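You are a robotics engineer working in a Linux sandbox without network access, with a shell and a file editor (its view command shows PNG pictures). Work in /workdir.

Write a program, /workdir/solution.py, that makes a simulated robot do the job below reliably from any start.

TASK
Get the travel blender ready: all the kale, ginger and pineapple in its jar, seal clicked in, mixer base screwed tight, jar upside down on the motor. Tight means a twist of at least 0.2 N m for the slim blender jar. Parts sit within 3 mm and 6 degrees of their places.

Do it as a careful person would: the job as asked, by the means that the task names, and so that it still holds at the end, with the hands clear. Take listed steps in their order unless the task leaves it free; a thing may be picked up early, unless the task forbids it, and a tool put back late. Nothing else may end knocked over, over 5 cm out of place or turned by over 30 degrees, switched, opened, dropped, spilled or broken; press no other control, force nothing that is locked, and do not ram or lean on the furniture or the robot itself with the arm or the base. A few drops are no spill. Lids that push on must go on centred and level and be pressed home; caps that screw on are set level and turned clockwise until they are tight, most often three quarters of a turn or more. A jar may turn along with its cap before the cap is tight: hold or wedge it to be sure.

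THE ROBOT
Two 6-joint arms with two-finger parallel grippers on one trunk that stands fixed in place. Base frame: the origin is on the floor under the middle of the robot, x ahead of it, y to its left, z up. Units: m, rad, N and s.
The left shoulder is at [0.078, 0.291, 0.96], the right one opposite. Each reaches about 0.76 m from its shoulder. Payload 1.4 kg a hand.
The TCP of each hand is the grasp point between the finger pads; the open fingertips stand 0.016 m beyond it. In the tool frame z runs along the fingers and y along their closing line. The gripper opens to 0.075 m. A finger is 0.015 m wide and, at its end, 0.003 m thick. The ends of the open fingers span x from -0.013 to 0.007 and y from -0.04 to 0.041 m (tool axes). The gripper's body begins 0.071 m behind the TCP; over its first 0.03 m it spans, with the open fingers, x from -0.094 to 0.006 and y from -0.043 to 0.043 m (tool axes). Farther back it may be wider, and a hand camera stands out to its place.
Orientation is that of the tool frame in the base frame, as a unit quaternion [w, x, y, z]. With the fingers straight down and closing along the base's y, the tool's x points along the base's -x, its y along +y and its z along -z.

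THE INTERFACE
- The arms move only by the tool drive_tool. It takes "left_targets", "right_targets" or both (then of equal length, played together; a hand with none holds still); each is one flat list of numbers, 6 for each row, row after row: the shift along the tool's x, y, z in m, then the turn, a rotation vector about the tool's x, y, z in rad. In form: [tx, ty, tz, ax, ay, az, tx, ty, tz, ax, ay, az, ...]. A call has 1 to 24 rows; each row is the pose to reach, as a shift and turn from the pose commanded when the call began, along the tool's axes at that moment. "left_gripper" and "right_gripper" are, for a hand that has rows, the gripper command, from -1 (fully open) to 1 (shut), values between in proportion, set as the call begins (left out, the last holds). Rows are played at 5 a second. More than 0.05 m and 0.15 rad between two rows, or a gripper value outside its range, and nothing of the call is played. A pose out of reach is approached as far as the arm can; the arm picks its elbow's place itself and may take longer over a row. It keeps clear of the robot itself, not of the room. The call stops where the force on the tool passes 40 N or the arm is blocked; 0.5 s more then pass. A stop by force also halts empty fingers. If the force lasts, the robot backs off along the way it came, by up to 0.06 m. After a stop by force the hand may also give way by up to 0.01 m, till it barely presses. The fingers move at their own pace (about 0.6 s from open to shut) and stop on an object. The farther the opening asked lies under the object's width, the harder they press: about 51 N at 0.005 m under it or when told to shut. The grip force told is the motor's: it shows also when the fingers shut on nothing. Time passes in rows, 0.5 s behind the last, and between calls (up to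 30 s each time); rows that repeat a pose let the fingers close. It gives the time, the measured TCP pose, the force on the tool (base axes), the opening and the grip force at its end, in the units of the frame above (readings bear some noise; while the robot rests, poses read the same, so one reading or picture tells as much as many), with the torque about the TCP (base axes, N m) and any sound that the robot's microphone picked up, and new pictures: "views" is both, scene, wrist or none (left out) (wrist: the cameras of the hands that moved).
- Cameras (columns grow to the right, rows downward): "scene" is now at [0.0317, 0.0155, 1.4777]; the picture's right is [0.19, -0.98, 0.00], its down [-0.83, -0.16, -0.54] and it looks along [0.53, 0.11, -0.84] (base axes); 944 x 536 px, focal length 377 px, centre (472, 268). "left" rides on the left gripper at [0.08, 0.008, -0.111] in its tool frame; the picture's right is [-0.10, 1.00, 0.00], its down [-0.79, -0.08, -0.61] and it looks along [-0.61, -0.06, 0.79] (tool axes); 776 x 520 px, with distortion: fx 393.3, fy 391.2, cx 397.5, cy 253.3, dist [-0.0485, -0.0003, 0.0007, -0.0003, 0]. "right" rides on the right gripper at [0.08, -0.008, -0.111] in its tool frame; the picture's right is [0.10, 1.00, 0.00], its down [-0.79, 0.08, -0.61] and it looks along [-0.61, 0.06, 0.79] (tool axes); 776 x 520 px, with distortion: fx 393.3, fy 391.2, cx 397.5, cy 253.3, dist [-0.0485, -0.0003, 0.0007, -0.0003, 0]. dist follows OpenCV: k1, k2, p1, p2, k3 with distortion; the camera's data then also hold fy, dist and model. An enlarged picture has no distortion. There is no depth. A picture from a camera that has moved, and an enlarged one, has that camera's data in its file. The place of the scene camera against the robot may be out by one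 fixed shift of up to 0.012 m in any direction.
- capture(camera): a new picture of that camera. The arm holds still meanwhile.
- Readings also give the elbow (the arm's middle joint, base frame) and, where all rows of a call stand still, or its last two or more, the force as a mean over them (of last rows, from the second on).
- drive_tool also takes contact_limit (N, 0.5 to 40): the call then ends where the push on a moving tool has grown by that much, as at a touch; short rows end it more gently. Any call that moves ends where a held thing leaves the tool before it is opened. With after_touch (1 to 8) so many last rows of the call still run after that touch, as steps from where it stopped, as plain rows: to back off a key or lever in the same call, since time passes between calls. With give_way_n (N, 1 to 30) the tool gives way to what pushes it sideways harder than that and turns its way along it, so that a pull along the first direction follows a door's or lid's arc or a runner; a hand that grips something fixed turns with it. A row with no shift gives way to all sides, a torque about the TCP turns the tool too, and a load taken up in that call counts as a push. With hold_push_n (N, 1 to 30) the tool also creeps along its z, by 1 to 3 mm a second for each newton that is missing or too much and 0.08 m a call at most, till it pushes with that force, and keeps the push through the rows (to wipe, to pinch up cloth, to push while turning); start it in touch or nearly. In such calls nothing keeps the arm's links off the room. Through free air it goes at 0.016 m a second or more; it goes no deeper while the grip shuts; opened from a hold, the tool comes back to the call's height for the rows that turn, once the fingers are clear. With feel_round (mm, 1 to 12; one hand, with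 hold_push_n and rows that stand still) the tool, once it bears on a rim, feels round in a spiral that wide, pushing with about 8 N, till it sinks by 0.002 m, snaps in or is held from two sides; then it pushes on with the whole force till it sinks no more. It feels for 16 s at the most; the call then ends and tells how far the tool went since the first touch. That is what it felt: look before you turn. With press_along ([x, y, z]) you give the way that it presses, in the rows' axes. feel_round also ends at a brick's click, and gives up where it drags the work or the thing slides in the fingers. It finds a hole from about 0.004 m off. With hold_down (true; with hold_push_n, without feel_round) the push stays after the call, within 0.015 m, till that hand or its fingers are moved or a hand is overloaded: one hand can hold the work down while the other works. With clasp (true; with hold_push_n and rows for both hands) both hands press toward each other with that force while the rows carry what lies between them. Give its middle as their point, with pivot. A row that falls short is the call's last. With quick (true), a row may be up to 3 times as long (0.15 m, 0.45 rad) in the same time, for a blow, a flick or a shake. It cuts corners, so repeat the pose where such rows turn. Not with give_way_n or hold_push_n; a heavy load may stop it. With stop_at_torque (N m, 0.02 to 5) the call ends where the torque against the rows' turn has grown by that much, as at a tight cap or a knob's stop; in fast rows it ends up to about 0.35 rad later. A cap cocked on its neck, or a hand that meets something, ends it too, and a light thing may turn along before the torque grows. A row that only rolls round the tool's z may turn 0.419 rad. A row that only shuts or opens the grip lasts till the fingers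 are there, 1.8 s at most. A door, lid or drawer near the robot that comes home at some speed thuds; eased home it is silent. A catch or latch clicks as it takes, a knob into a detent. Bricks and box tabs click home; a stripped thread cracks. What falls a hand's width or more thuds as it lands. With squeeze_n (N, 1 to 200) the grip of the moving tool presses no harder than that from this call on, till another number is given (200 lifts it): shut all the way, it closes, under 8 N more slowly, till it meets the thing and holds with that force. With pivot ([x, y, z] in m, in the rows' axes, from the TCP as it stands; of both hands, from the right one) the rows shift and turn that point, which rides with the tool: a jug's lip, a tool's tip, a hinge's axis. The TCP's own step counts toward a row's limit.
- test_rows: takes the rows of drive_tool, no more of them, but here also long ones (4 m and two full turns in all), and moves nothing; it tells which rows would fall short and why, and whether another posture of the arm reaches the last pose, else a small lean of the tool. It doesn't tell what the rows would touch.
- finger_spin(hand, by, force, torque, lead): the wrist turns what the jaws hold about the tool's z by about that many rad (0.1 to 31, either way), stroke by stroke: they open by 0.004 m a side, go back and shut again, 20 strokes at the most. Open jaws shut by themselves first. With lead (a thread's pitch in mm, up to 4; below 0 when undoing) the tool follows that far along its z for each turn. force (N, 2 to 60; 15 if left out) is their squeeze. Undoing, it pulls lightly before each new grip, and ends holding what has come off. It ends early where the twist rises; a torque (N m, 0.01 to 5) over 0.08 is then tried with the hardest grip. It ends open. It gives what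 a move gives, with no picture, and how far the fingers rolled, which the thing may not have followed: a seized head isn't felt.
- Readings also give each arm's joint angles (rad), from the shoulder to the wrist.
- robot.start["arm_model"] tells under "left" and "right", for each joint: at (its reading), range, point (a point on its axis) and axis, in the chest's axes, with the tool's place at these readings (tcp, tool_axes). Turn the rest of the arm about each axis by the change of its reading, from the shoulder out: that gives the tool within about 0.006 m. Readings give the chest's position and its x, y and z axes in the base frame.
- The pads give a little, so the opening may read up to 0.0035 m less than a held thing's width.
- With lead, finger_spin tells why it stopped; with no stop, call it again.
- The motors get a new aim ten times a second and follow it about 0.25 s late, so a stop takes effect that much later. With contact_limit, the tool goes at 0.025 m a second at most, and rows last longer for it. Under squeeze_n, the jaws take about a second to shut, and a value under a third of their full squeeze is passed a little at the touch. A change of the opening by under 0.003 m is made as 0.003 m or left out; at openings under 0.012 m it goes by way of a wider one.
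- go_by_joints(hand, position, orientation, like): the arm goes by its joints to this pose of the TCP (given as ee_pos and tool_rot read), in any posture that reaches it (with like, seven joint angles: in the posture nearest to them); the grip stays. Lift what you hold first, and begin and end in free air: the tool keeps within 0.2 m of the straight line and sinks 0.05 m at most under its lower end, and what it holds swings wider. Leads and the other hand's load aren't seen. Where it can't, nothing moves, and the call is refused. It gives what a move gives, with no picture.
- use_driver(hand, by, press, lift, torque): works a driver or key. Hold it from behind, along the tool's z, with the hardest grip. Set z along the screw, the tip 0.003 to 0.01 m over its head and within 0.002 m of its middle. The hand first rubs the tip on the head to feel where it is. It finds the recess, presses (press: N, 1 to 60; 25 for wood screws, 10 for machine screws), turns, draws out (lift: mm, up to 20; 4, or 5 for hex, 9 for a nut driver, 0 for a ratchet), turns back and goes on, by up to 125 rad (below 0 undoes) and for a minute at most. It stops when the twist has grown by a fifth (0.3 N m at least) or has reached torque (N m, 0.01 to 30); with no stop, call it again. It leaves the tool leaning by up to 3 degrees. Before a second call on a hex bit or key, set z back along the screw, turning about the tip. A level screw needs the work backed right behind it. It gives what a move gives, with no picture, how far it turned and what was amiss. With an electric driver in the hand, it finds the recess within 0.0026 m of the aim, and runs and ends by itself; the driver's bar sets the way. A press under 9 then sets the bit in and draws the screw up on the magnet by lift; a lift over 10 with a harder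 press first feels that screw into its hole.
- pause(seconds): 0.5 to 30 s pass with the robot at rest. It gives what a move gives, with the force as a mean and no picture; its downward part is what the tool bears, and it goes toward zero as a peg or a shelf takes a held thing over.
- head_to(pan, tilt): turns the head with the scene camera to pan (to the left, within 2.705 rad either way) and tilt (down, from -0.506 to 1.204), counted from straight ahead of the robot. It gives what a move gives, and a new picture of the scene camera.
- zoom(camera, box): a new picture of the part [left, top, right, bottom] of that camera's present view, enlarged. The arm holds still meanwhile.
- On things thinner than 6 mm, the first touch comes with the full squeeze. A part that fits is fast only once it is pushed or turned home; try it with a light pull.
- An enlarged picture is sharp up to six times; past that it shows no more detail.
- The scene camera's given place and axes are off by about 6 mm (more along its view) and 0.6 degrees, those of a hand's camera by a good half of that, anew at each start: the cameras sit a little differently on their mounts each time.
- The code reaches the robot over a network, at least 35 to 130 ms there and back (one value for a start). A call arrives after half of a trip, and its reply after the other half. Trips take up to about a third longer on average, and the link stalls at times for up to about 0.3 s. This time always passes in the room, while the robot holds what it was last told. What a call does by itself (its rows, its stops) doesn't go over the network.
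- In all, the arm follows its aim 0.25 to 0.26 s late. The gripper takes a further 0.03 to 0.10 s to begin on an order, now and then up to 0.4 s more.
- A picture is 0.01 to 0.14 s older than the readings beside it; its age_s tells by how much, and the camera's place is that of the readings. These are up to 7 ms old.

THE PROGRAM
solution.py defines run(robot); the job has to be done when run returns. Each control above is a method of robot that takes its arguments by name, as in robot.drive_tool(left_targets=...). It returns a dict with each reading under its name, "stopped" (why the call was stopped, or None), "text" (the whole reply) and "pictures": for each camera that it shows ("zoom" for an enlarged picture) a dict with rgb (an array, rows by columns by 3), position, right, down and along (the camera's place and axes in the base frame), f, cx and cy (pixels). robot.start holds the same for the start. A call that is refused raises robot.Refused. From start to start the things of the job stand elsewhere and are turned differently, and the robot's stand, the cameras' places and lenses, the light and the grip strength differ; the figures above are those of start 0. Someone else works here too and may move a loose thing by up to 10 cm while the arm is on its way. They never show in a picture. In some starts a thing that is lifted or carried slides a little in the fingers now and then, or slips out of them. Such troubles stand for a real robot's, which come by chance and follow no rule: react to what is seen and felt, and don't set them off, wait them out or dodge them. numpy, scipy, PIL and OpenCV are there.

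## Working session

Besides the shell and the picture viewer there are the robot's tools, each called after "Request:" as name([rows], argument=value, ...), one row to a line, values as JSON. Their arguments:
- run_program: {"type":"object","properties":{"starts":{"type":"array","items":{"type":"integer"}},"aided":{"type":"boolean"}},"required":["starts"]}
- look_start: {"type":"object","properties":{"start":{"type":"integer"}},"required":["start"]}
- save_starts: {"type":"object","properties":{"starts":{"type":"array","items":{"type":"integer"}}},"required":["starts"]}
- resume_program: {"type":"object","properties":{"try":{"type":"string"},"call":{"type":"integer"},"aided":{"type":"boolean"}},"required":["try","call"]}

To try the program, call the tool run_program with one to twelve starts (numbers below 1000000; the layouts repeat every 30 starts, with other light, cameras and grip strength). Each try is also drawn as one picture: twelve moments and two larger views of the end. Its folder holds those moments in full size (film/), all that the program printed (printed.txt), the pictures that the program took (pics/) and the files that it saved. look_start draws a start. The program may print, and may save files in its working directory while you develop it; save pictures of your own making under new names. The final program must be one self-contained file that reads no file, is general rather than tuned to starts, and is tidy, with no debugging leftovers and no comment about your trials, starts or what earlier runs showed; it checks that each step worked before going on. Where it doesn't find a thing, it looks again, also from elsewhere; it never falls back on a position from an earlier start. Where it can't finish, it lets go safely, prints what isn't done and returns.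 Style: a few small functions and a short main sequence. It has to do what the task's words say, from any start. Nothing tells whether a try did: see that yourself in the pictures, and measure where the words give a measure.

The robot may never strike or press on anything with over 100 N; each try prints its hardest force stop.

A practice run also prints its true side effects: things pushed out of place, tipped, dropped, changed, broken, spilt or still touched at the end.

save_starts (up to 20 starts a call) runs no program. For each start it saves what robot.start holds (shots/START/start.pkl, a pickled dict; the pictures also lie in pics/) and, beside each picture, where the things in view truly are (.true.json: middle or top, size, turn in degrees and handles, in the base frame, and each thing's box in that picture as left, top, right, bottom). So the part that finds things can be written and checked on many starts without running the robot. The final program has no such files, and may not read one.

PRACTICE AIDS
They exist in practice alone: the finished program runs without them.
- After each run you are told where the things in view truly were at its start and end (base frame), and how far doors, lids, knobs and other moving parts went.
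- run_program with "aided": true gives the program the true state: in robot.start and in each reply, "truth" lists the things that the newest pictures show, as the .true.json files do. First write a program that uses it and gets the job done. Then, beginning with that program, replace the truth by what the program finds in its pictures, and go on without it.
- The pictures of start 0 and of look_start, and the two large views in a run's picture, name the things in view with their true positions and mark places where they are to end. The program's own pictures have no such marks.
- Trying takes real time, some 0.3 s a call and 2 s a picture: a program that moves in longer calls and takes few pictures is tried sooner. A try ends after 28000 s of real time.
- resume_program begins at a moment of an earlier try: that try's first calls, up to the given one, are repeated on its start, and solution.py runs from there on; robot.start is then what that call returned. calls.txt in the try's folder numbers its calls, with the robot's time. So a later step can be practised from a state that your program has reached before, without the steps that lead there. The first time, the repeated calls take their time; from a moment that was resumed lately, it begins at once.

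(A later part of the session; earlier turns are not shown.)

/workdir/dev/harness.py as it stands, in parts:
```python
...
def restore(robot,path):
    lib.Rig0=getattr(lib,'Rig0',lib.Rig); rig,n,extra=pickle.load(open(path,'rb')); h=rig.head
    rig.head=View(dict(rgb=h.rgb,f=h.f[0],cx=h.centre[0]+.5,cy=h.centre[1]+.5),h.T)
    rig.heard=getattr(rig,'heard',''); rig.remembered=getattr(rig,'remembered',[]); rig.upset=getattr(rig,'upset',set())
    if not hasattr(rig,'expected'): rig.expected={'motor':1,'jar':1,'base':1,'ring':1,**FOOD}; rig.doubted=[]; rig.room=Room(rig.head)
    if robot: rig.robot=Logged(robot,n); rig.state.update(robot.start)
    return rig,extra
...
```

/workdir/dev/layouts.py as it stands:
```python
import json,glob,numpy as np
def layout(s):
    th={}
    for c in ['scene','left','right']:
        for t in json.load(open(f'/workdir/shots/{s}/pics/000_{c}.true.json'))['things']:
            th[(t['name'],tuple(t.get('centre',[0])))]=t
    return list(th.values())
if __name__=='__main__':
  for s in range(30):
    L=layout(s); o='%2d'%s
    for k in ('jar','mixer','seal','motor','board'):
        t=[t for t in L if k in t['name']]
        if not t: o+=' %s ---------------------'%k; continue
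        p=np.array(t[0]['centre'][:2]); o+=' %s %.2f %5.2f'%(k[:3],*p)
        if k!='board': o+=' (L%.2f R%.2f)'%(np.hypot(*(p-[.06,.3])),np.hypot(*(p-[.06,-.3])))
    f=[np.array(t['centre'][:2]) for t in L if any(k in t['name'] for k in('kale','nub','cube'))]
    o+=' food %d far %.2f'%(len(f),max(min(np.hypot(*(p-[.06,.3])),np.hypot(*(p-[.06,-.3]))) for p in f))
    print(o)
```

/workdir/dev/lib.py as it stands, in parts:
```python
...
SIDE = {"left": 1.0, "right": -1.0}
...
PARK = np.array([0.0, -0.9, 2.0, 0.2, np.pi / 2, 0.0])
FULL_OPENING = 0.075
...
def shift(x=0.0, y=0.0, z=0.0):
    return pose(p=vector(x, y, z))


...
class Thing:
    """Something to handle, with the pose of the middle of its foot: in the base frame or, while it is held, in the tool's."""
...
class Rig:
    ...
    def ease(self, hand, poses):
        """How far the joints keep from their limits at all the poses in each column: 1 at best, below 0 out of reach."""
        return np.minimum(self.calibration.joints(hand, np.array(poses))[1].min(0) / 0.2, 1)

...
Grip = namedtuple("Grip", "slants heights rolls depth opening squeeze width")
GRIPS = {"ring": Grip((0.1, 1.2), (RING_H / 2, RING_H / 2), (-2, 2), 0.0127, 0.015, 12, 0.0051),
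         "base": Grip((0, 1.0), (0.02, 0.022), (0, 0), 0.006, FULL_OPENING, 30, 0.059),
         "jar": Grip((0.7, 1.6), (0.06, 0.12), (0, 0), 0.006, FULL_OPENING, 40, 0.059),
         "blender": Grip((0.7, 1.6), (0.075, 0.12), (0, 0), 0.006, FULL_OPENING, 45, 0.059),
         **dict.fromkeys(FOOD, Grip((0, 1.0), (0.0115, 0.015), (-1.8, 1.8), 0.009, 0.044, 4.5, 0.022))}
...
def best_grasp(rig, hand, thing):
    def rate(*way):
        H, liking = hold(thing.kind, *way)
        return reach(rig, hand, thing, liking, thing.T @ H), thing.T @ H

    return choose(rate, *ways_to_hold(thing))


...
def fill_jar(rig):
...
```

```bash
cd /workdir/dev; cat > q5.py <<'E'
from harness import *
rig,_=restore(None,'../runs/067_start320/fill_jar.pkl')
for h in SIDE: rig.state[h+'_joint angles']=np.insert(PARK,2,0)
rig.things=[]; rig.room.boxes=[]
for name,grip in [('now',GRIPS['base']),('high',Grip((0,1.2),(0.02,0.03),(0,0),0.006,FULL_OPENING,30,0.059)),('ext',Grip((0,1.2),(0.02,0.03),(0,0),0.011,FULL_OPENING,30,0.059))]:
    GRIPS['base']=grip
    for r in (0.66,0.68,0.7,0.72,0.74):
        b=Thing('base',shift(0.06+r,-0.3,0.74)); s,G=best_grasp(rig,'right',b); print(name,r,'%.2f'%s,G[:3,2].round(2),G[2,3].round(3),'ease %.2f'%rig.ease('right',[G[None]])[0],end=' | ')
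    print()
for kind,z in (('ring',0.755),('kale',0.74),('jar',0.74)):
    for r in (0.62,0.66,0.68,0.7,0.72,0.74,0.78):
        b=Thing(kind,shift(0.06+r,-0.3,z)); s,G=best_grasp(rig,'right',b); print(kind,r,'%.2f'%s,end=' | ')
    print()
E
PYTHONPATH=.:$PYTHONPATH python3 q5.py; python3 layouts.py | head -32 | cut -c1-150; cat p4_room.py
```

```text
now 0.66 0.88 [ 0.7  -0.02 -0.71] 0.764 ease 1.00 | now 0.68 0.87 [ 0.77  0.03 -0.64] 0.766 ease 1.00 | now 0.7 0.33 [ 0.8   0.01 -0.59] 0.765 ease 0.41 | now 0.72 -0.24 [ 0.84  0.   -0.54] 0.765 ease -0.28 | now 0.74 -1.58 [ 0.84  0.   -0.54] 0.765 ease -1.86 | 
high 0.66 0.88 [ 0.7  -0.02 -0.71] 0.766 ease 1.00 | high 0.68 0.87 [ 0.77  0.02 -0.64] 0.771 ease 1.00 | high 0.7 0.60 [ 0.82 -0.01 -0.57] 0.773 ease 0.76 | high 0.72 0.03 [ 0.85 -0.01 -0.52] 0.773 ease 0.04 | high 0.74 -0.58 [ 0.89 -0.02 -0.46] 0.772 ease -0.70 | 
ext 0.66 0.89 [ 0.69  0.   -0.72] 0.769 ease 1.00 | ext 0.68 0.87 [ 0.76 -0.01 -0.65] 0.769 ease 1.00 | ext 0.7 0.80 [ 0.82 -0.01 -0.58] 0.776 ease 1.00 | ext 0.72 0.19 [ 0.85 -0.06 -0.53] 0.775 ease 0.23 | ext 0.74 -0.36 [ 0.88 -0.01 -0.47] 0.775 ease -0.43 | 
ring 0.62 0.92 | ring 0.66 0.90 | ring 0.68 0.89 | ring 0.7 0.74 | ring 0.72 0.58 | ring 0.74 0.52 | ring 0.78 -0.01 | 
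kale 0.62 0.91 | kale 0.66 0.88 | kale 0.68 0.76 | kale 0.7 0.57 | kale 0.72 0.37 | kale 0.74 -0.03 | kale 0.78 -0.90 | 
jar 0.62 1.00 | jar 0.66 1.00 | jar 0.68 1.00 | jar 0.7 1.00 | jar 0.72 1.00 | jar 0.74 1.00 | jar 0.78 -0.20 | 
 0 jar 0.68  0.04 (L0.67 R0.71) mix 0.50 -0.09 (L0.59 R0.49) sea 0.71 -0.10 (L0.77 R0.68) mot 0.55  0.14 (L0.51 R0.66) boa 0.34  0.22 food 7 far 0.47
 1 jar 0.61  0.02 (L0.61 R0.64) mix 0.48 -0.11 (L0.58 R0.46) sea 0.73 -0.06 (L0.76 R0.72) mot 0.55  0.14 (L0.51 R0.66) boa 0.34  0.22 food 7 far 0.50
 2 jar 0.60  0.06 (L0.59 R0.64) mix 0.40  0.12 (L0.39 R0.54) sea 0.53 -0.09 (L0.61 R0.52) mot 0.51  0.17 (L0.47 R0.65) boa 0.30  0.26 food 7 far 0.60
 3 jar 0.58  0.06 (L0.57 R0.63) mix 0.49  0.01 (L0.52 R0.53) sea 0.68 -0.02 (L0.70 R0.68) mot 0.55  0.21 (L0.50 R0.71) boa 0.34  0.27 food 7 far 0.44
 4 jar 0.64 -0.02 (L0.66 R0.64) mix 0.54 -0.16 (L0.66 R0.50) sea 0.73 -0.18 (L0.82 R0.68) mot 0.55  0.07 (L0.54 R0.61) boa 0.34  0.15 food 7 far 0.67
 5 jar 0.65 -0.01 (L0.67 R0.66) mix 0.55 -0.03 (L0.59 R0.56) sea 0.57 -0.16 (L0.69 R0.53) mot 0.55  0.14 (L0.51 R0.66) boa 0.35  0.21 food 6 far 0.48
 6 jar 0.59  0.01 (L0.60 R0.61) mix 0.31 -0.04 (L0.42 R0.36) sea 0.58 -0.21 (L0.73 R0.53) mot 0.51  0.10 (L0.49 R0.61) boa 0.30  0.18 food 7 far 0.54
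 7 jar 0.64  0.02 (L0.64 R0.66) mix 0.31  0.06 (L0.35 R0.44) sea 0.72 -0.12 (L0.78 R0.68) mot 0.55  0.14 (L0.51 R0.66) boa 0.34  0.22 food 7 far 0.52
 8 jar 0.61  0.21 (L0.56 R0.75) mix 0.50  0.32 (L0.44 R0.76) sea 0.69 -0.05 (L0.72 R0.68) mot 0.51  0.17 (L0.47 R0.65) boa 0.31  0.24 food 7 far 0.55
 9 jar 0.65  0.14 (L0.61 R0.73) mix 0.51  0.04 (L0.52 R0.57) sea 0.65 -0.08 (L0.70 R0.63) mot 0.55  0.21 (L0.50 R0.71) boa 0.33  0.29 food 7 far 0.43
10 jar 0.53  0.05 (L0.53 R0.58) mix 0.43 -0.05 (L0.51 R0.45) sea 0.63 -0.06 (L0.68 R0.62) mot 0.48  0.14 (L0.45 R0.60) boa 0.27  0.22 food 7 far 0.57
11 jar 0.73 -0.05 (L0.75 R0.71) mix 0.57 -0.15 (L0.68 R0.53) sea 0.59 -0.29 (L0.80 R0.53) mot 0.58  0.03 (L0.59 R0.62) boa 0.33  0.12 food 7 far 0.52
12 jar 0.68  0.01 (L0.68 R0.69) mix 0.51 -0.16 (L0.64 R0.47) sea 0.65 -0.09 (L0.70 R0.62) mot 0.55  0.07 (L0.54 R0.61) boa 0.34  0.15 food 7 far 0.48
13 jar 0.57 -0.41 (L0.87 R0.52) mix 0.34 -0.39 (L0.74 R0.29) sea 0.50 -0.54 (L0.95 R0.50) mot 0.54 -0.24 (L0.72 R0.48) boa 0.45 -0.04 food 7 far 0.59
14 jar 0.68  0.14 (L0.65 R0.76) mix 0.48 -0.05 (L0.54 R0.49) sea 0.68  0.00 (L0.68 R0.69) mot 0.55  0.21 (L0.50 R0.71) boa 0.33  0.27 food 7 far 0.54
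15 jar 0.65  0.09 (L0.62 R0.70) mix 0.50  0.02 (L0.52 R0.55) sea 0.62 -0.10 (L0.69 R0.59) mot 0.51  0.17 (L0.47 R0.65) boa 0.30  0.25 food 7 far 0.58
16 jar 0.55 -0.00 (L0.57 R0.57) mix 0.54 -0.22 (L0.70 R0.48) sea 0.64 -0.06 (L0.69 R0.63) mot 0.51  0.10 (L0.49 R0.61) boa 0.30  0.18 food 7 far 0.49
17 jar 0.66  0.01 (L0.66 R0.67) mix 0.41 -0.07 (L0.51 R0.42) sea 0.65 -0.15 (L0.75 R0.61) mot 0.55  0.14 (L0.51 R0.66) boa 0.33  0.26 food 7 far 0.54
18 jar 0.37 -0.53 (L0.89 R0.39) mix 0.55 -0.58 (L1.01 R0.57) seal --------------------- mot 0.43 -0.39 (L0.79 R0.39) boa 0.33 -0.14 food 6 far 0.46
19 jar 0.71 -0.07 (L0.75 R0.69) mix 0.51 -0.10 (L0.61 R0.49) sea 0.67 -0.23 (L0.81 R0.61) mot 0.62  0.07 (L0.61 R0.67) boa 0.41  0.15 food 7 far 0.53
20 jar 0.66 -0.05 (L0.70 R0.65) mix 0.70 -0.27 (L0.86 R0.64) sea 0.58 -0.22 (L0.74 R0.53) mot 0.55  0.07 (L0.54 R0.61) boa 0.31  0.18 food 7 far 0.48
21 jar 0.66 -0.01 (L0.67 R0.67) mix 0.49 -0.14 (L0.62 R0.46) sea 0.73 -0.12 (L0.79 R0.69) mot 0.55  0.07 (L0.54 R0.61) boa 0.34  0.15 food 7 far 0.53
22 jar 0.52 -0.23 (L0.70 R0.47) mix 0.37 -0.23 (L0.61 R0.32) sea 0.44 -0.40 (L0.80 R0.39) motor --------------------- board --------------------- food
23 jar 0.66  0.12 (L0.62 R0.73) mix 0.47 -0.09 (L0.57 R0.46) sea 0.56  0.04 (L0.57 R0.61) mot 0.51  0.17 (L0.47 R0.65) boa 0.30  0.26 food 7 far 0.46
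24 jar 0.57 -0.06 (L0.63 R0.56) mix 0.26  0.02 (L0.34 R0.38) sea 0.55 -0.18 (L0.69 R0.50) mot 0.51  0.10 (L0.49 R0.61) boa 0.31  0.16 food 7 far 0.62
25 jar 0.61  0.06 (L0.60 R0.66) mix 0.47 -0.01 (L0.51 R0.50) sea 0.68 -0.07 (L0.72 R0.66) mot 0.55  0.14 (L0.51 R0.66) boa 0.34  0.22 food 7 far 0.44
26 jar 0.57  0.05 (L0.57 R0.62) mix 0.69  0.15 (L0.65 R0.77) sea 0.64 -0.07 (L0.69 R0.62) mot 0.51  0.17 (L0.47 R0.65) boa 0.30  0.26 food 7 far 0.42
27 jar 0.68  0.05 (L0.67 R0.71) mix 0.36  0.01 (L0.42 R0.43) sea 0.60 -0.18 (L0.72 R0.56) mot 0.55  0.14 (L0.51 R0.66) boa 0.34  0.22 food 7 far 0.51
28 jar 0.63  0.02 (L0.64 R0.65) mix 0.52 -0.23 (L0.70 R0.46) sea 0.57 -0.14 (L0.67 R0.53) mot 0.51  0.10 (L0.49 R0.61) boa 0.32  0.19 food 7 far 0.44
29 jar 0.65 -0.02 (L0.67 R0.65) mix 0.21  0.08 (L0.26 R0.41) sea 0.62 -0.19 (L0.74 R0.57) mot 0.51  0.10 (L0.49 R0.61) boa 0.30  0.18 food 7 far 0.45
# ---------------------------------------------------------------- the table and what stands round it

MAP_LOW, MAP_HIGH, MAP_STEP = (0.1, -0.8), (1.0, 0.7), 0.0015


def box(T, low, high, corner=0.0):
    """A box with rounded upright edges, by its corners in the frame T: the way into its own frame, its half size, the rounding."""
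    return inv(T @ shift(*np.add(low, high) / 2)), np.subtract(high, low) / 2, corner


def box_distance(points, into, half, corner):
    local = (into[:3, :3] @ points.reshape(-1, 3).T + into[:3, 3:]).reshape(3, *points.shape[:-1])
    x, y, z = abs(local[0]) - half[0] + corner, abs(local[1]) - half[1] + corner, abs(local[2]) - half[2]
    level = np.sqrt(x.clip(0) ** 2 + y.clip(0) ** 2) + np.maximum(x, y).clip(max=0) - corner
    return np.sqrt(level.clip(0) ** 2 + z.clip(0) ** 2) + np.maximum(level, z).clip(max=0)


def largest(mask):
    _, labels, stats, _ = cv2.connectedComponentsWithStats(mask.astype(np.uint8))
    return labels == 1 + np.r_[stats[1:, 4], 0].argmax()


def grain(light, mask, fine, coarse):
    """The pattern of the wood between two scales."""
    mask = mask.astype(np.float32)
    fine, coarse = (blur(light * mask, s) / (blur(mask, s) + 1e-4) for s in (fine, coarse))
    return np.tanh((fine - coarse) / 0.03) * mask


def plank_direction(points, pattern):
    """The heading across the planks: seen from there the pattern lines up best."""
    headings = np.arange(-1.2, 1.2, 0.004)
    lines = [np.bincount(np.int32((points[:, :2] @ [np.cos(h), np.sin(h)] + 2) / 0.003), pattern) for h in headings]
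    return headings[np.argmax([np.sum(line ** 2) for line in lines])]


def find_leaflets(feet, frame):
    """Boxes for the leaning leaflets, from points where paper starts behind wood."""
    boxes, angles = [], np.arange(-0.4, 0.4, 0.01)
    turns = frame @ spin(angles)
    while len(feet) > 40 and len(boxes) < 4:
        depth = np.rint(apply(inv(turns), feet)[..., 0] / 0.006).astype(int)
        votes = np.array([np.bincount(d.clip(0, 299), minlength=300) for d in depth])
        votes[(abs(angles) > 0.06)[:, None] & (votes < 100)] = 0
        k, at = np.unravel_index(votes.argmax(), votes.shape)
        if votes[k, at] < 40:
            break
        ends = np.percentile(apply(inv(turns[k]), feet[depth[k] == at])[:, 1], [2, 98])
        sheet = turns[k] @ shift(at * 0.006) @ pose(rot([0, 0.45, 0]))
        boxes.append(box(sheet, (-0.003, ends[0] - 0.02, 0), (0.2, ends[1] + 0.02, 0.3)))
        feet = feet[abs(depth[k] - at) > 3]
    return boxes


class Room:
    """The table, the walls, the leaflets, the pack and the chopping board, as the head camera shows them."""

    def __init__(self, view):
        ground = grid(MAP_LOW, MAP_HIGH, MAP_STEP)
        wood = view.sample("wood", ground) > 0.9
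        top = largest(grow(grow(wood, -4), 4))
        pattern = grain(view.sample("light", ground), top, 1.5, 8)
        self.frame = shift(z=TABLE) @ spin(plank_direction(ground[top][::3], pattern[top][::3]))
        (self.front, right), (back, _) = np.percentile(apply(inv(self.frame), ground[top])[:, :2], [0.02, 99.98], 0)
        self.table = box(self.frame, (self.front, right, -0.2), (back, 2, 0))
        self.boxes = [box(self.frame, (-2, right - 0.5, -1), (2, right - 0.003, 2)), box(self.frame, (back, -2, -1), (2, 2, 2))]
        inside = box_distance(ground - 0.1 * UP, *self.table) < -0.004
        grey = grow(grow(view.sample("grey", ground) > 0.5, -8), 8)
        before = view.sample("grey", ground - 0.012 * self.frame[:3, 0]) < 0.3
        self.boxes += find_leaflets(ground[grey & ~grow(grey, -1) & before & inside], self.frame)
        pack = ground[largest(view.sample("yellow", ground + 0.036 * UP) * inside * self.is_open(ground) > 1)]
        if len(pack) > 900:
            (x, y), size, angle = cv2.minAreaRect(pack[:, :2].astype(np.float32))
            half = np.add(size, 0.03) / 2
            self.boxes.append(box(shift(x, y, TABLE) @ spin(np.radians(angle)), (*-half, 0), (*half, 0.038)))
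        self.board = self.find_board(view)
        self.wood_round = cv2.distanceTransform(np.uint8(grow(grow(top, 12), -12)), cv2.DIST_L2, 3) * MAP_STEP
        self.ground = self.surface(ground).astype(np.float32)
        self.bare = inside & (abs(box_distance(ground, *self.board)) > 0.012) & self.is_open(ground)

    def is_open(self, points):
        """Whether the points of the table's plane lie on it, clear of what stands there for good."""
        clear = np.min([box_distance(points, *b) for b in self.boxes], 0) > 0.008
        return clear & (box_distance(points - 0.1 * UP, *self.table) < 0)

    def find_board(self, view):
        spots = self.spots(0.003, 0.07)
        yaw = bearing(self.frame[:3, 1])
        _, T = search(view, "board", spots[spots[:, 0] < 0.65], 5, (yaw - 0.2, yaw + 0.2))[0]
        return box(T, (-0.115, -0.075, -0.1), (0.115, 0.075, BOARD), 0.015)

    def spots(self, step=0.004, margin=0.01):
        """Places where something may stand."""
        points = grid(MAP_LOW, MAP_HIGH, step).reshape(-1, 3)
        return points[self.is_open(points) & (box_distance(points - 0.1 * UP, *self.table) < -margin)]

    def flat_round(self, points):
        """How far bare, level wood reaches round the points."""
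        cells = np.clip(np.int32((points[..., :2] - MAP_LOW) / MAP_STEP), 0, np.subtract(self.wood_round.shape, 1))
        points = points * [1, 1, 0] + (TABLE - 0.045) * UP
        edges = abs(box_distance(points, *self.board)), -box_distance(points - 0.055 * UP, *self.table) - 0.02
        return np.min([*edges, self.wood_round[cells[..., 0], cells[..., 1]]], 0)

    def surface(self, points):
        """The points moved down or up onto the table or the board."""
        points = points * [1, 1, 0] + TABLE * UP
        return points + (box_distance(points, *self.board) < 0)[..., None] * BOARD * UP
```

```bash
cd /workdir/dev; ls; wc -l p*.py; cat p1_geometry.py p2_views.py
```

```text
__pycache__
bak
bak2
bak3
bak4
bak5
basic.py
build.sh
data.py
dense.py
dry.sh
e1.py
e2.py
e3.py
ed.py
fake.py
filmcrop.py
harness.py
jareval.py
jareval2.py
jareval3.py
jarfull.py
kin.py
layouts.py
lg.sh
lib.py
p1_geometry.py
p2_views.py
p3_outlines.py
p4_room.py
p5_calibration.py
p6_motion.py
p7_looking.py
p8_handling.py
p9_steps.py
q1.py
q2.py
q3.py
q4.py
q5.py
ringlog.sh
seal_only.py
sheet.py
stub.py
t_cal.py
t_design.py
t_dims.py
t_find.py
t_flex.py
t_food.py
t_ginger.py
t_kin.py
t_min.py
t_model.py
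t_ortho.py
t_plat.py
t_prof.py
t_room.py
t_x.py
trial.py
truepose.py
views.py
  136 p1_geometry.py
   97 p2_views.py
   96 p3_outlines.py
  107 p4_room.py
  135 p5_calibration.py
  224 p6_motion.py
  241 p7_looking.py
  249 p8_handling.py
  371 p9_steps.py
 1656 total
"""Gets the travel blender ready: food in the jar, seal clicked in, base screwed on, jar on the motor.

The head camera maps the grain of the table. Every picture of a hand camera is matched to that map,
which calibrates both arms and all three cameras; the things are then measured by their outlines.
"""
from collections import namedtuple
from contextlib import suppress
from functools import partial
from itertools import product

import cv2
import numpy as np
from scipy.ndimage import uniform_filter1d
from scipy.spatial.transform import Rotation

# ---------------------------------------------------------------- geometry and the arms' kinematics

UP = np.array([0.0, 0.0, 1.0])
SIDE = {"left": 1.0, "right": -1.0}
OTHER = {"left": "right", "right": "left"}
UPPER_ARM, FOREARM, FOREARM_BEND, WRIST_LINK = 0.264, 0.2522, 0.2402, 0.0739
WRIST_IN_TOOL = np.array([-0.0441, 0.0, -0.1663])
LOW = np.array([-2.583, -1.536, 0.035, -1.536, 0.035, -2.059])
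HIGH = np.array([3.019, 2.059, 3.054, 1.536, 3.107, 2.059])
PARK = np.array([0.0, -0.9, 2.0, 0.2, np.pi / 2, 0.0])
FULL_OPENING = 0.075
RANDOM = np.random.default_rng(0)


class Failed(Exception):
    """A step did not work."""


def norm(v):
    return np.linalg.norm(v, axis=-1)


def unit(v):
    return v / norm(v)[..., None]


def vector(x, y, z):
    return np.stack(np.broadcast_arrays(x, y, z), -1).astype(float)


def rot(v):
    v = np.array(v, float)
    return Rotation.from_rotvec(v.reshape(-1, 3)).as_matrix().reshape(v.shape[:-1] + (3, 3))


def rotvec(R):
    return Rotation.from_matrix(R.reshape(-1, 3, 3).copy()).as_rotvec().reshape(R.shape[:-2] + (3,))


def pose(R=np.eye(3), p=(0, 0, 0)):
    T = np.zeros(np.broadcast_shapes(R.shape[:-2], np.shape(p)[:-1]) + (4, 4))
    T[..., :3, :3], T[..., :3, 3], T[..., 3, 3] = R, p, 1
    return T


def shift(x=0.0, y=0.0, z=0.0):
    return pose(p=vector(x, y, z))


def twist(x, about=np.zeros(3)):
    """The pose that turns by x[:3] about a point and shifts by x[3:]."""
    R = rot(x[..., :3])
    return pose(R, about - R @ about + x[..., 3:])


def spin(angle):
    return pose(rot(vector(0, 0, angle)))


def nudge(T, x):
    """T turned about its own origin by x[:3] and shifted by x[3:], both in the base's axes."""
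    return pose(rot(x[..., :3]) @ T[..., :3, :3], T[..., :3, 3] + x[..., 3:])


def offset(A, B):
    """The nudge that takes B to A."""
    return np.concatenate([rotvec(A[..., :3, :3] @ np.swapaxes(B[..., :3, :3], -1, -2)), A[..., :3, 3] - B[..., :3, 3]], -1)


def bearing(v):
    return np.arctan2(v[..., 1], v[..., 0])


def apply(T, points):
    return np.asarray(points) @ np.swapaxes(T[..., :3, :3], -1, -2) + (T[:3, 3] if T.ndim == 2 else T[..., None, :3, 3])


inv = np.linalg.inv


def upside_down(height):
    return pose(rot([np.pi, 0, 0]), [0, 0, height])


def aim(heading, slant, roll=0.0):
    """Tool axes with the fingers `slant` from straight down toward `heading`, rolled about themselves."""
    return rot(vector(0, 0, heading)) @ rot(vector(0, np.pi - slant, 0)) @ rot(vector(0, 0, roll))


def between(A, B, count):
    """`count` evenly spaced poses on the straight way from A to B, ending with B."""
    return nudge(A, np.linspace(0, offset(B, A), count + 1)[1:])


def chain(hand, q):
    """The poses of the upper arm, the forearm, the wrist link and the tool at the joint angles q."""
    s, q = SIDE[hand], np.moveaxis(q, -1, 0)
    upper = pose(rot(vector(0, 0, -s * q[0])), [0.06, 0.3 * s, 0.96]) @ pose(rot(vector(0, q[1], 0)), [0.02, 0, 0])
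    fore = upper @ pose(rot(vector(0, q[2] - FOREARM_BEND, 0)), [0, 0, UPPER_ARM])
    wrist = fore @ pose(rot(vector(0, q[3] + FOREARM_BEND, 0)), [0, 0, FOREARM])
    swing = rot(vector(s * (np.pi / 2 - q[4]), 0, 0)) @ rot(vector(0, 0, -s * q[5]))
    return upper, fore, wrist, wrist @ pose(swing, [0, 0, WRIST_LINK]) @ pose(p=-WRIST_IN_TOOL)


def joints(hand, T):
    """The joint angles for tool poses, and the elbow's margin to full stretch (below 0: out of reach)."""
    s = SIDE[hand]
    wrist = T[..., :3, 3] + T[..., :3, :3] @ WRIST_IN_TOOL - [0.06, 0.3 * s, 0.96]
    heading = bearing(wrist)
    R = rot(vector(0, 0, -heading)) @ T[..., :3, :3]
    pitch = (np.arctan2(R[..., 0, 2], R[..., 2, 2]) + 1) % (2 * np.pi) - 1
    swing = np.arcsin(np.clip(R[..., 1, 2], -1, 1))
    roll = np.arctan2(R[..., 1, 0], R[..., 1, 1])
    x = norm(wrist[..., :2]) - 0.02 - WRIST_LINK * np.sin(pitch)
    z = wrist[..., 2] - WRIST_LINK * np.cos(pitch)
    cosine = (x * x + z * z - UPPER_ARM ** 2 - FOREARM ** 2) / (2 * UPPER_ARM * FOREARM)
    bend = np.arccos(np.clip(cosine, -1, 1))
    lift = np.arctan2(x, z) - np.arctan2(FOREARM * np.sin(bend), UPPER_ARM + FOREARM * np.cos(bend))
    elbow = bend + FOREARM_BEND
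    return np.stack([-s * heading, lift, elbow, pitch - lift - elbow, np.pi / 2 + s * swing, -s * roll], -1), 2 * (0.985 - cosine)

# ---------------------------------------------------------------- pictures

TABLE = 0.74


def blur(image, sigma):
    return cv2.GaussianBlur(image.astype(np.float32), (0, 0), sigma)


def grow(mask, radius):
    """The mask widened by so many pixels, or narrowed if the radius is below 0."""
    disc = cv2.getStructuringElement(cv2.MORPH_ELLIPSE, (2 * abs(radius) + 1,) * 2)
    return (cv2.dilate if radius > 0 else cv2.erode)(mask.astype(np.uint8), disc) > 0


def grid(low, high, step, z=TABLE):
    """Points that fill a level rectangle; rows run along x and columns along y."""
    return vector(np.arange(low[0], high[0], step)[:, None], np.arange(low[1], high[1], step), z)


def camera_pose(picture):
    return pose(rot(rotvec(np.transpose([picture[axis] for axis in ("right", "down", "along")]))), picture["position"])


def stitch(pictures):
    """One picture of the whole table from the head camera's picture and enlarged parts of it."""
    f, centre = pictures[-1]["f"], pictures[-1]["f"] * np.array([1.05, 0.5])
    rgb = np.zeros((*np.int32(2 * centre[::-1]), 3), np.uint8)
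    for part in pictures:
        k = f / part["f"]
        move = np.c_[k * np.eye(2), centre - 0.5 - k * (np.array([part["cx"], part["cy"]]) - 0.5)]
        cv2.warpAffine(part["rgb"], move, rgb.shape[1::-1], rgb, borderMode=cv2.BORDER_TRANSPARENT)
    return {"rgb": rgb, "f": f, "cx": centre[0], "cy": centre[1]}


def ramp(x, low, high):
    return np.clip((x - low) / (high - low), 0, 1)


def wood_colour(tint, typical):
    """The commonest tint near the typical one."""
    for radius in (0.2, 0.12, 0.08):
        typical = np.median(np.r_[tint[norm((tint - typical) * [1, 1.6]) < radius], [typical] * 300], 0)
    return typical


# Maps that make a material stand out, from log brightness and from yellowness and redness beside the table's wood.
MAPS = {
    "light": lambda light, yellow, red: light,
    "edge": lambda light, yellow, red: light / 0.12,
    "tan edge": lambda light, yellow, red: np.where(grow((abs(yellow) > 0.3) | (abs(red) > 0.17), 2), np.nan, light / 0.15),
    "tan": lambda light, yellow, red: np.where(grow((abs(yellow) > 0.3) | (abs(red) > 0.17), 2), np.nan, yellow / 0.06),
    "dark": lambda light, yellow, red: -light / 0.4,
    "haze": lambda light, yellow, red: np.where(grow((abs(yellow) > 0.33) | (abs(red) > 0.22), 1), np.nan, -yellow / 0.07),
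    "shade": lambda light, yellow, red: np.where(grow((yellow > -0.25) | (abs(red + 0.25) > 0.15) | (light < 4.1), 1), np.nan, -light / 0.1),
    "wood": lambda light, yellow, red: grow((abs(blur(yellow, 1.5)) < 0.16) & (abs(blur(red, 1.5)) < 0.08), -2),
    "grey": lambda light, yellow, red: ramp(yellow, -0.15, -0.35) * ramp(red, -0.45, -0.38),
    "green": lambda light, yellow, red: 2 * ramp(red, -0.05, -0.3) * ramp(yellow, -0.45, -0.3),
    "yellow": lambda light, yellow, red: 2 * ramp(yellow, 0.05, 0.35) * ramp(red, 0.2, 0.08),
    "teal": lambda light, yellow, red: 2 * ramp(red, -0.03, -0.35) * ramp(yellow, -0.1, -0.3),
    "deep teal": lambda light, yellow, red: 2 * ramp(red, -0.3, -0.6) * ramp(yellow, -0.35, -0.6),
    "orange": lambda light, yellow, red: 2 * ramp(red, 0.12, 0.45) * ramp(yellow, 0.0, 0.15),
}


class View:
    """A picture with its lens and the camera's pose."""

    def __init__(self, picture, T, wood=(0.54, 0.28)):
        self.T, self.rgb, self.maps = T, picture["rgb"], {}
        self.f = np.float32([picture["f"], picture.get("fy", picture["f"])])
        self.centre = np.float32([picture["cx"], picture["cy"]]) - 0.5
        self.dist = np.float32(picture.get("dist", np.zeros(5)))
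        r, g, b = cv2.split(blur(self.rgb, 0.7) + 6)
        yellow, red = np.log(r * g / b ** 2) / 2, np.log(r / g)
        self.wood = wood_colour(np.c_[yellow[::4, ::4].ravel(), red[::4, ::4].ravel()], wood).tolist()
        self.channels = np.log((r + g + b) / 3), yellow - self.wood[0], red - self.wood[1]

    def map(self, name):
        if name not in self.maps:
            self.maps = dict(list(self.maps.items())[-2:], **{name: np.asarray(MAPS[name](*self.channels), np.float32)})
        return self.maps[name]

    def project(self, points, T=None):
        into = np.float32(inv(self.T if T is None else T))
        x, y, z = (into[:3, :3] @ np.float32(points).reshape(-1, 3).T + into[:3, 3:]).reshape(3, *points.shape[:-1])
        x, y = x / np.maximum(z, 1e-4), y / np.maximum(z, 1e-4)
        if self.dist.any():
            k1, k2, p1, p2, _ = self.dist
            r2 = np.minimum(x * x + y * y, 3)
            k = 1 + k1 * r2 + k2 * r2 * r2 + 2 * p1 * y + 2 * p2 * x
            x, y = k * x + p2 * r2, k * y + p1 * r2
        return np.stack([x * self.f[0] + self.centre[0], y * self.f[1] + self.centre[1]], -1)

    def sample(self, name, points, T=None, outside=0.0):
        """A map's values where a two-dimensional array of points shows."""
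        return cv2.remap(self.map(name), self.project(points, T).clip(-9, 9999), None, cv2.INTER_LINEAR, borderValue=outside)
```

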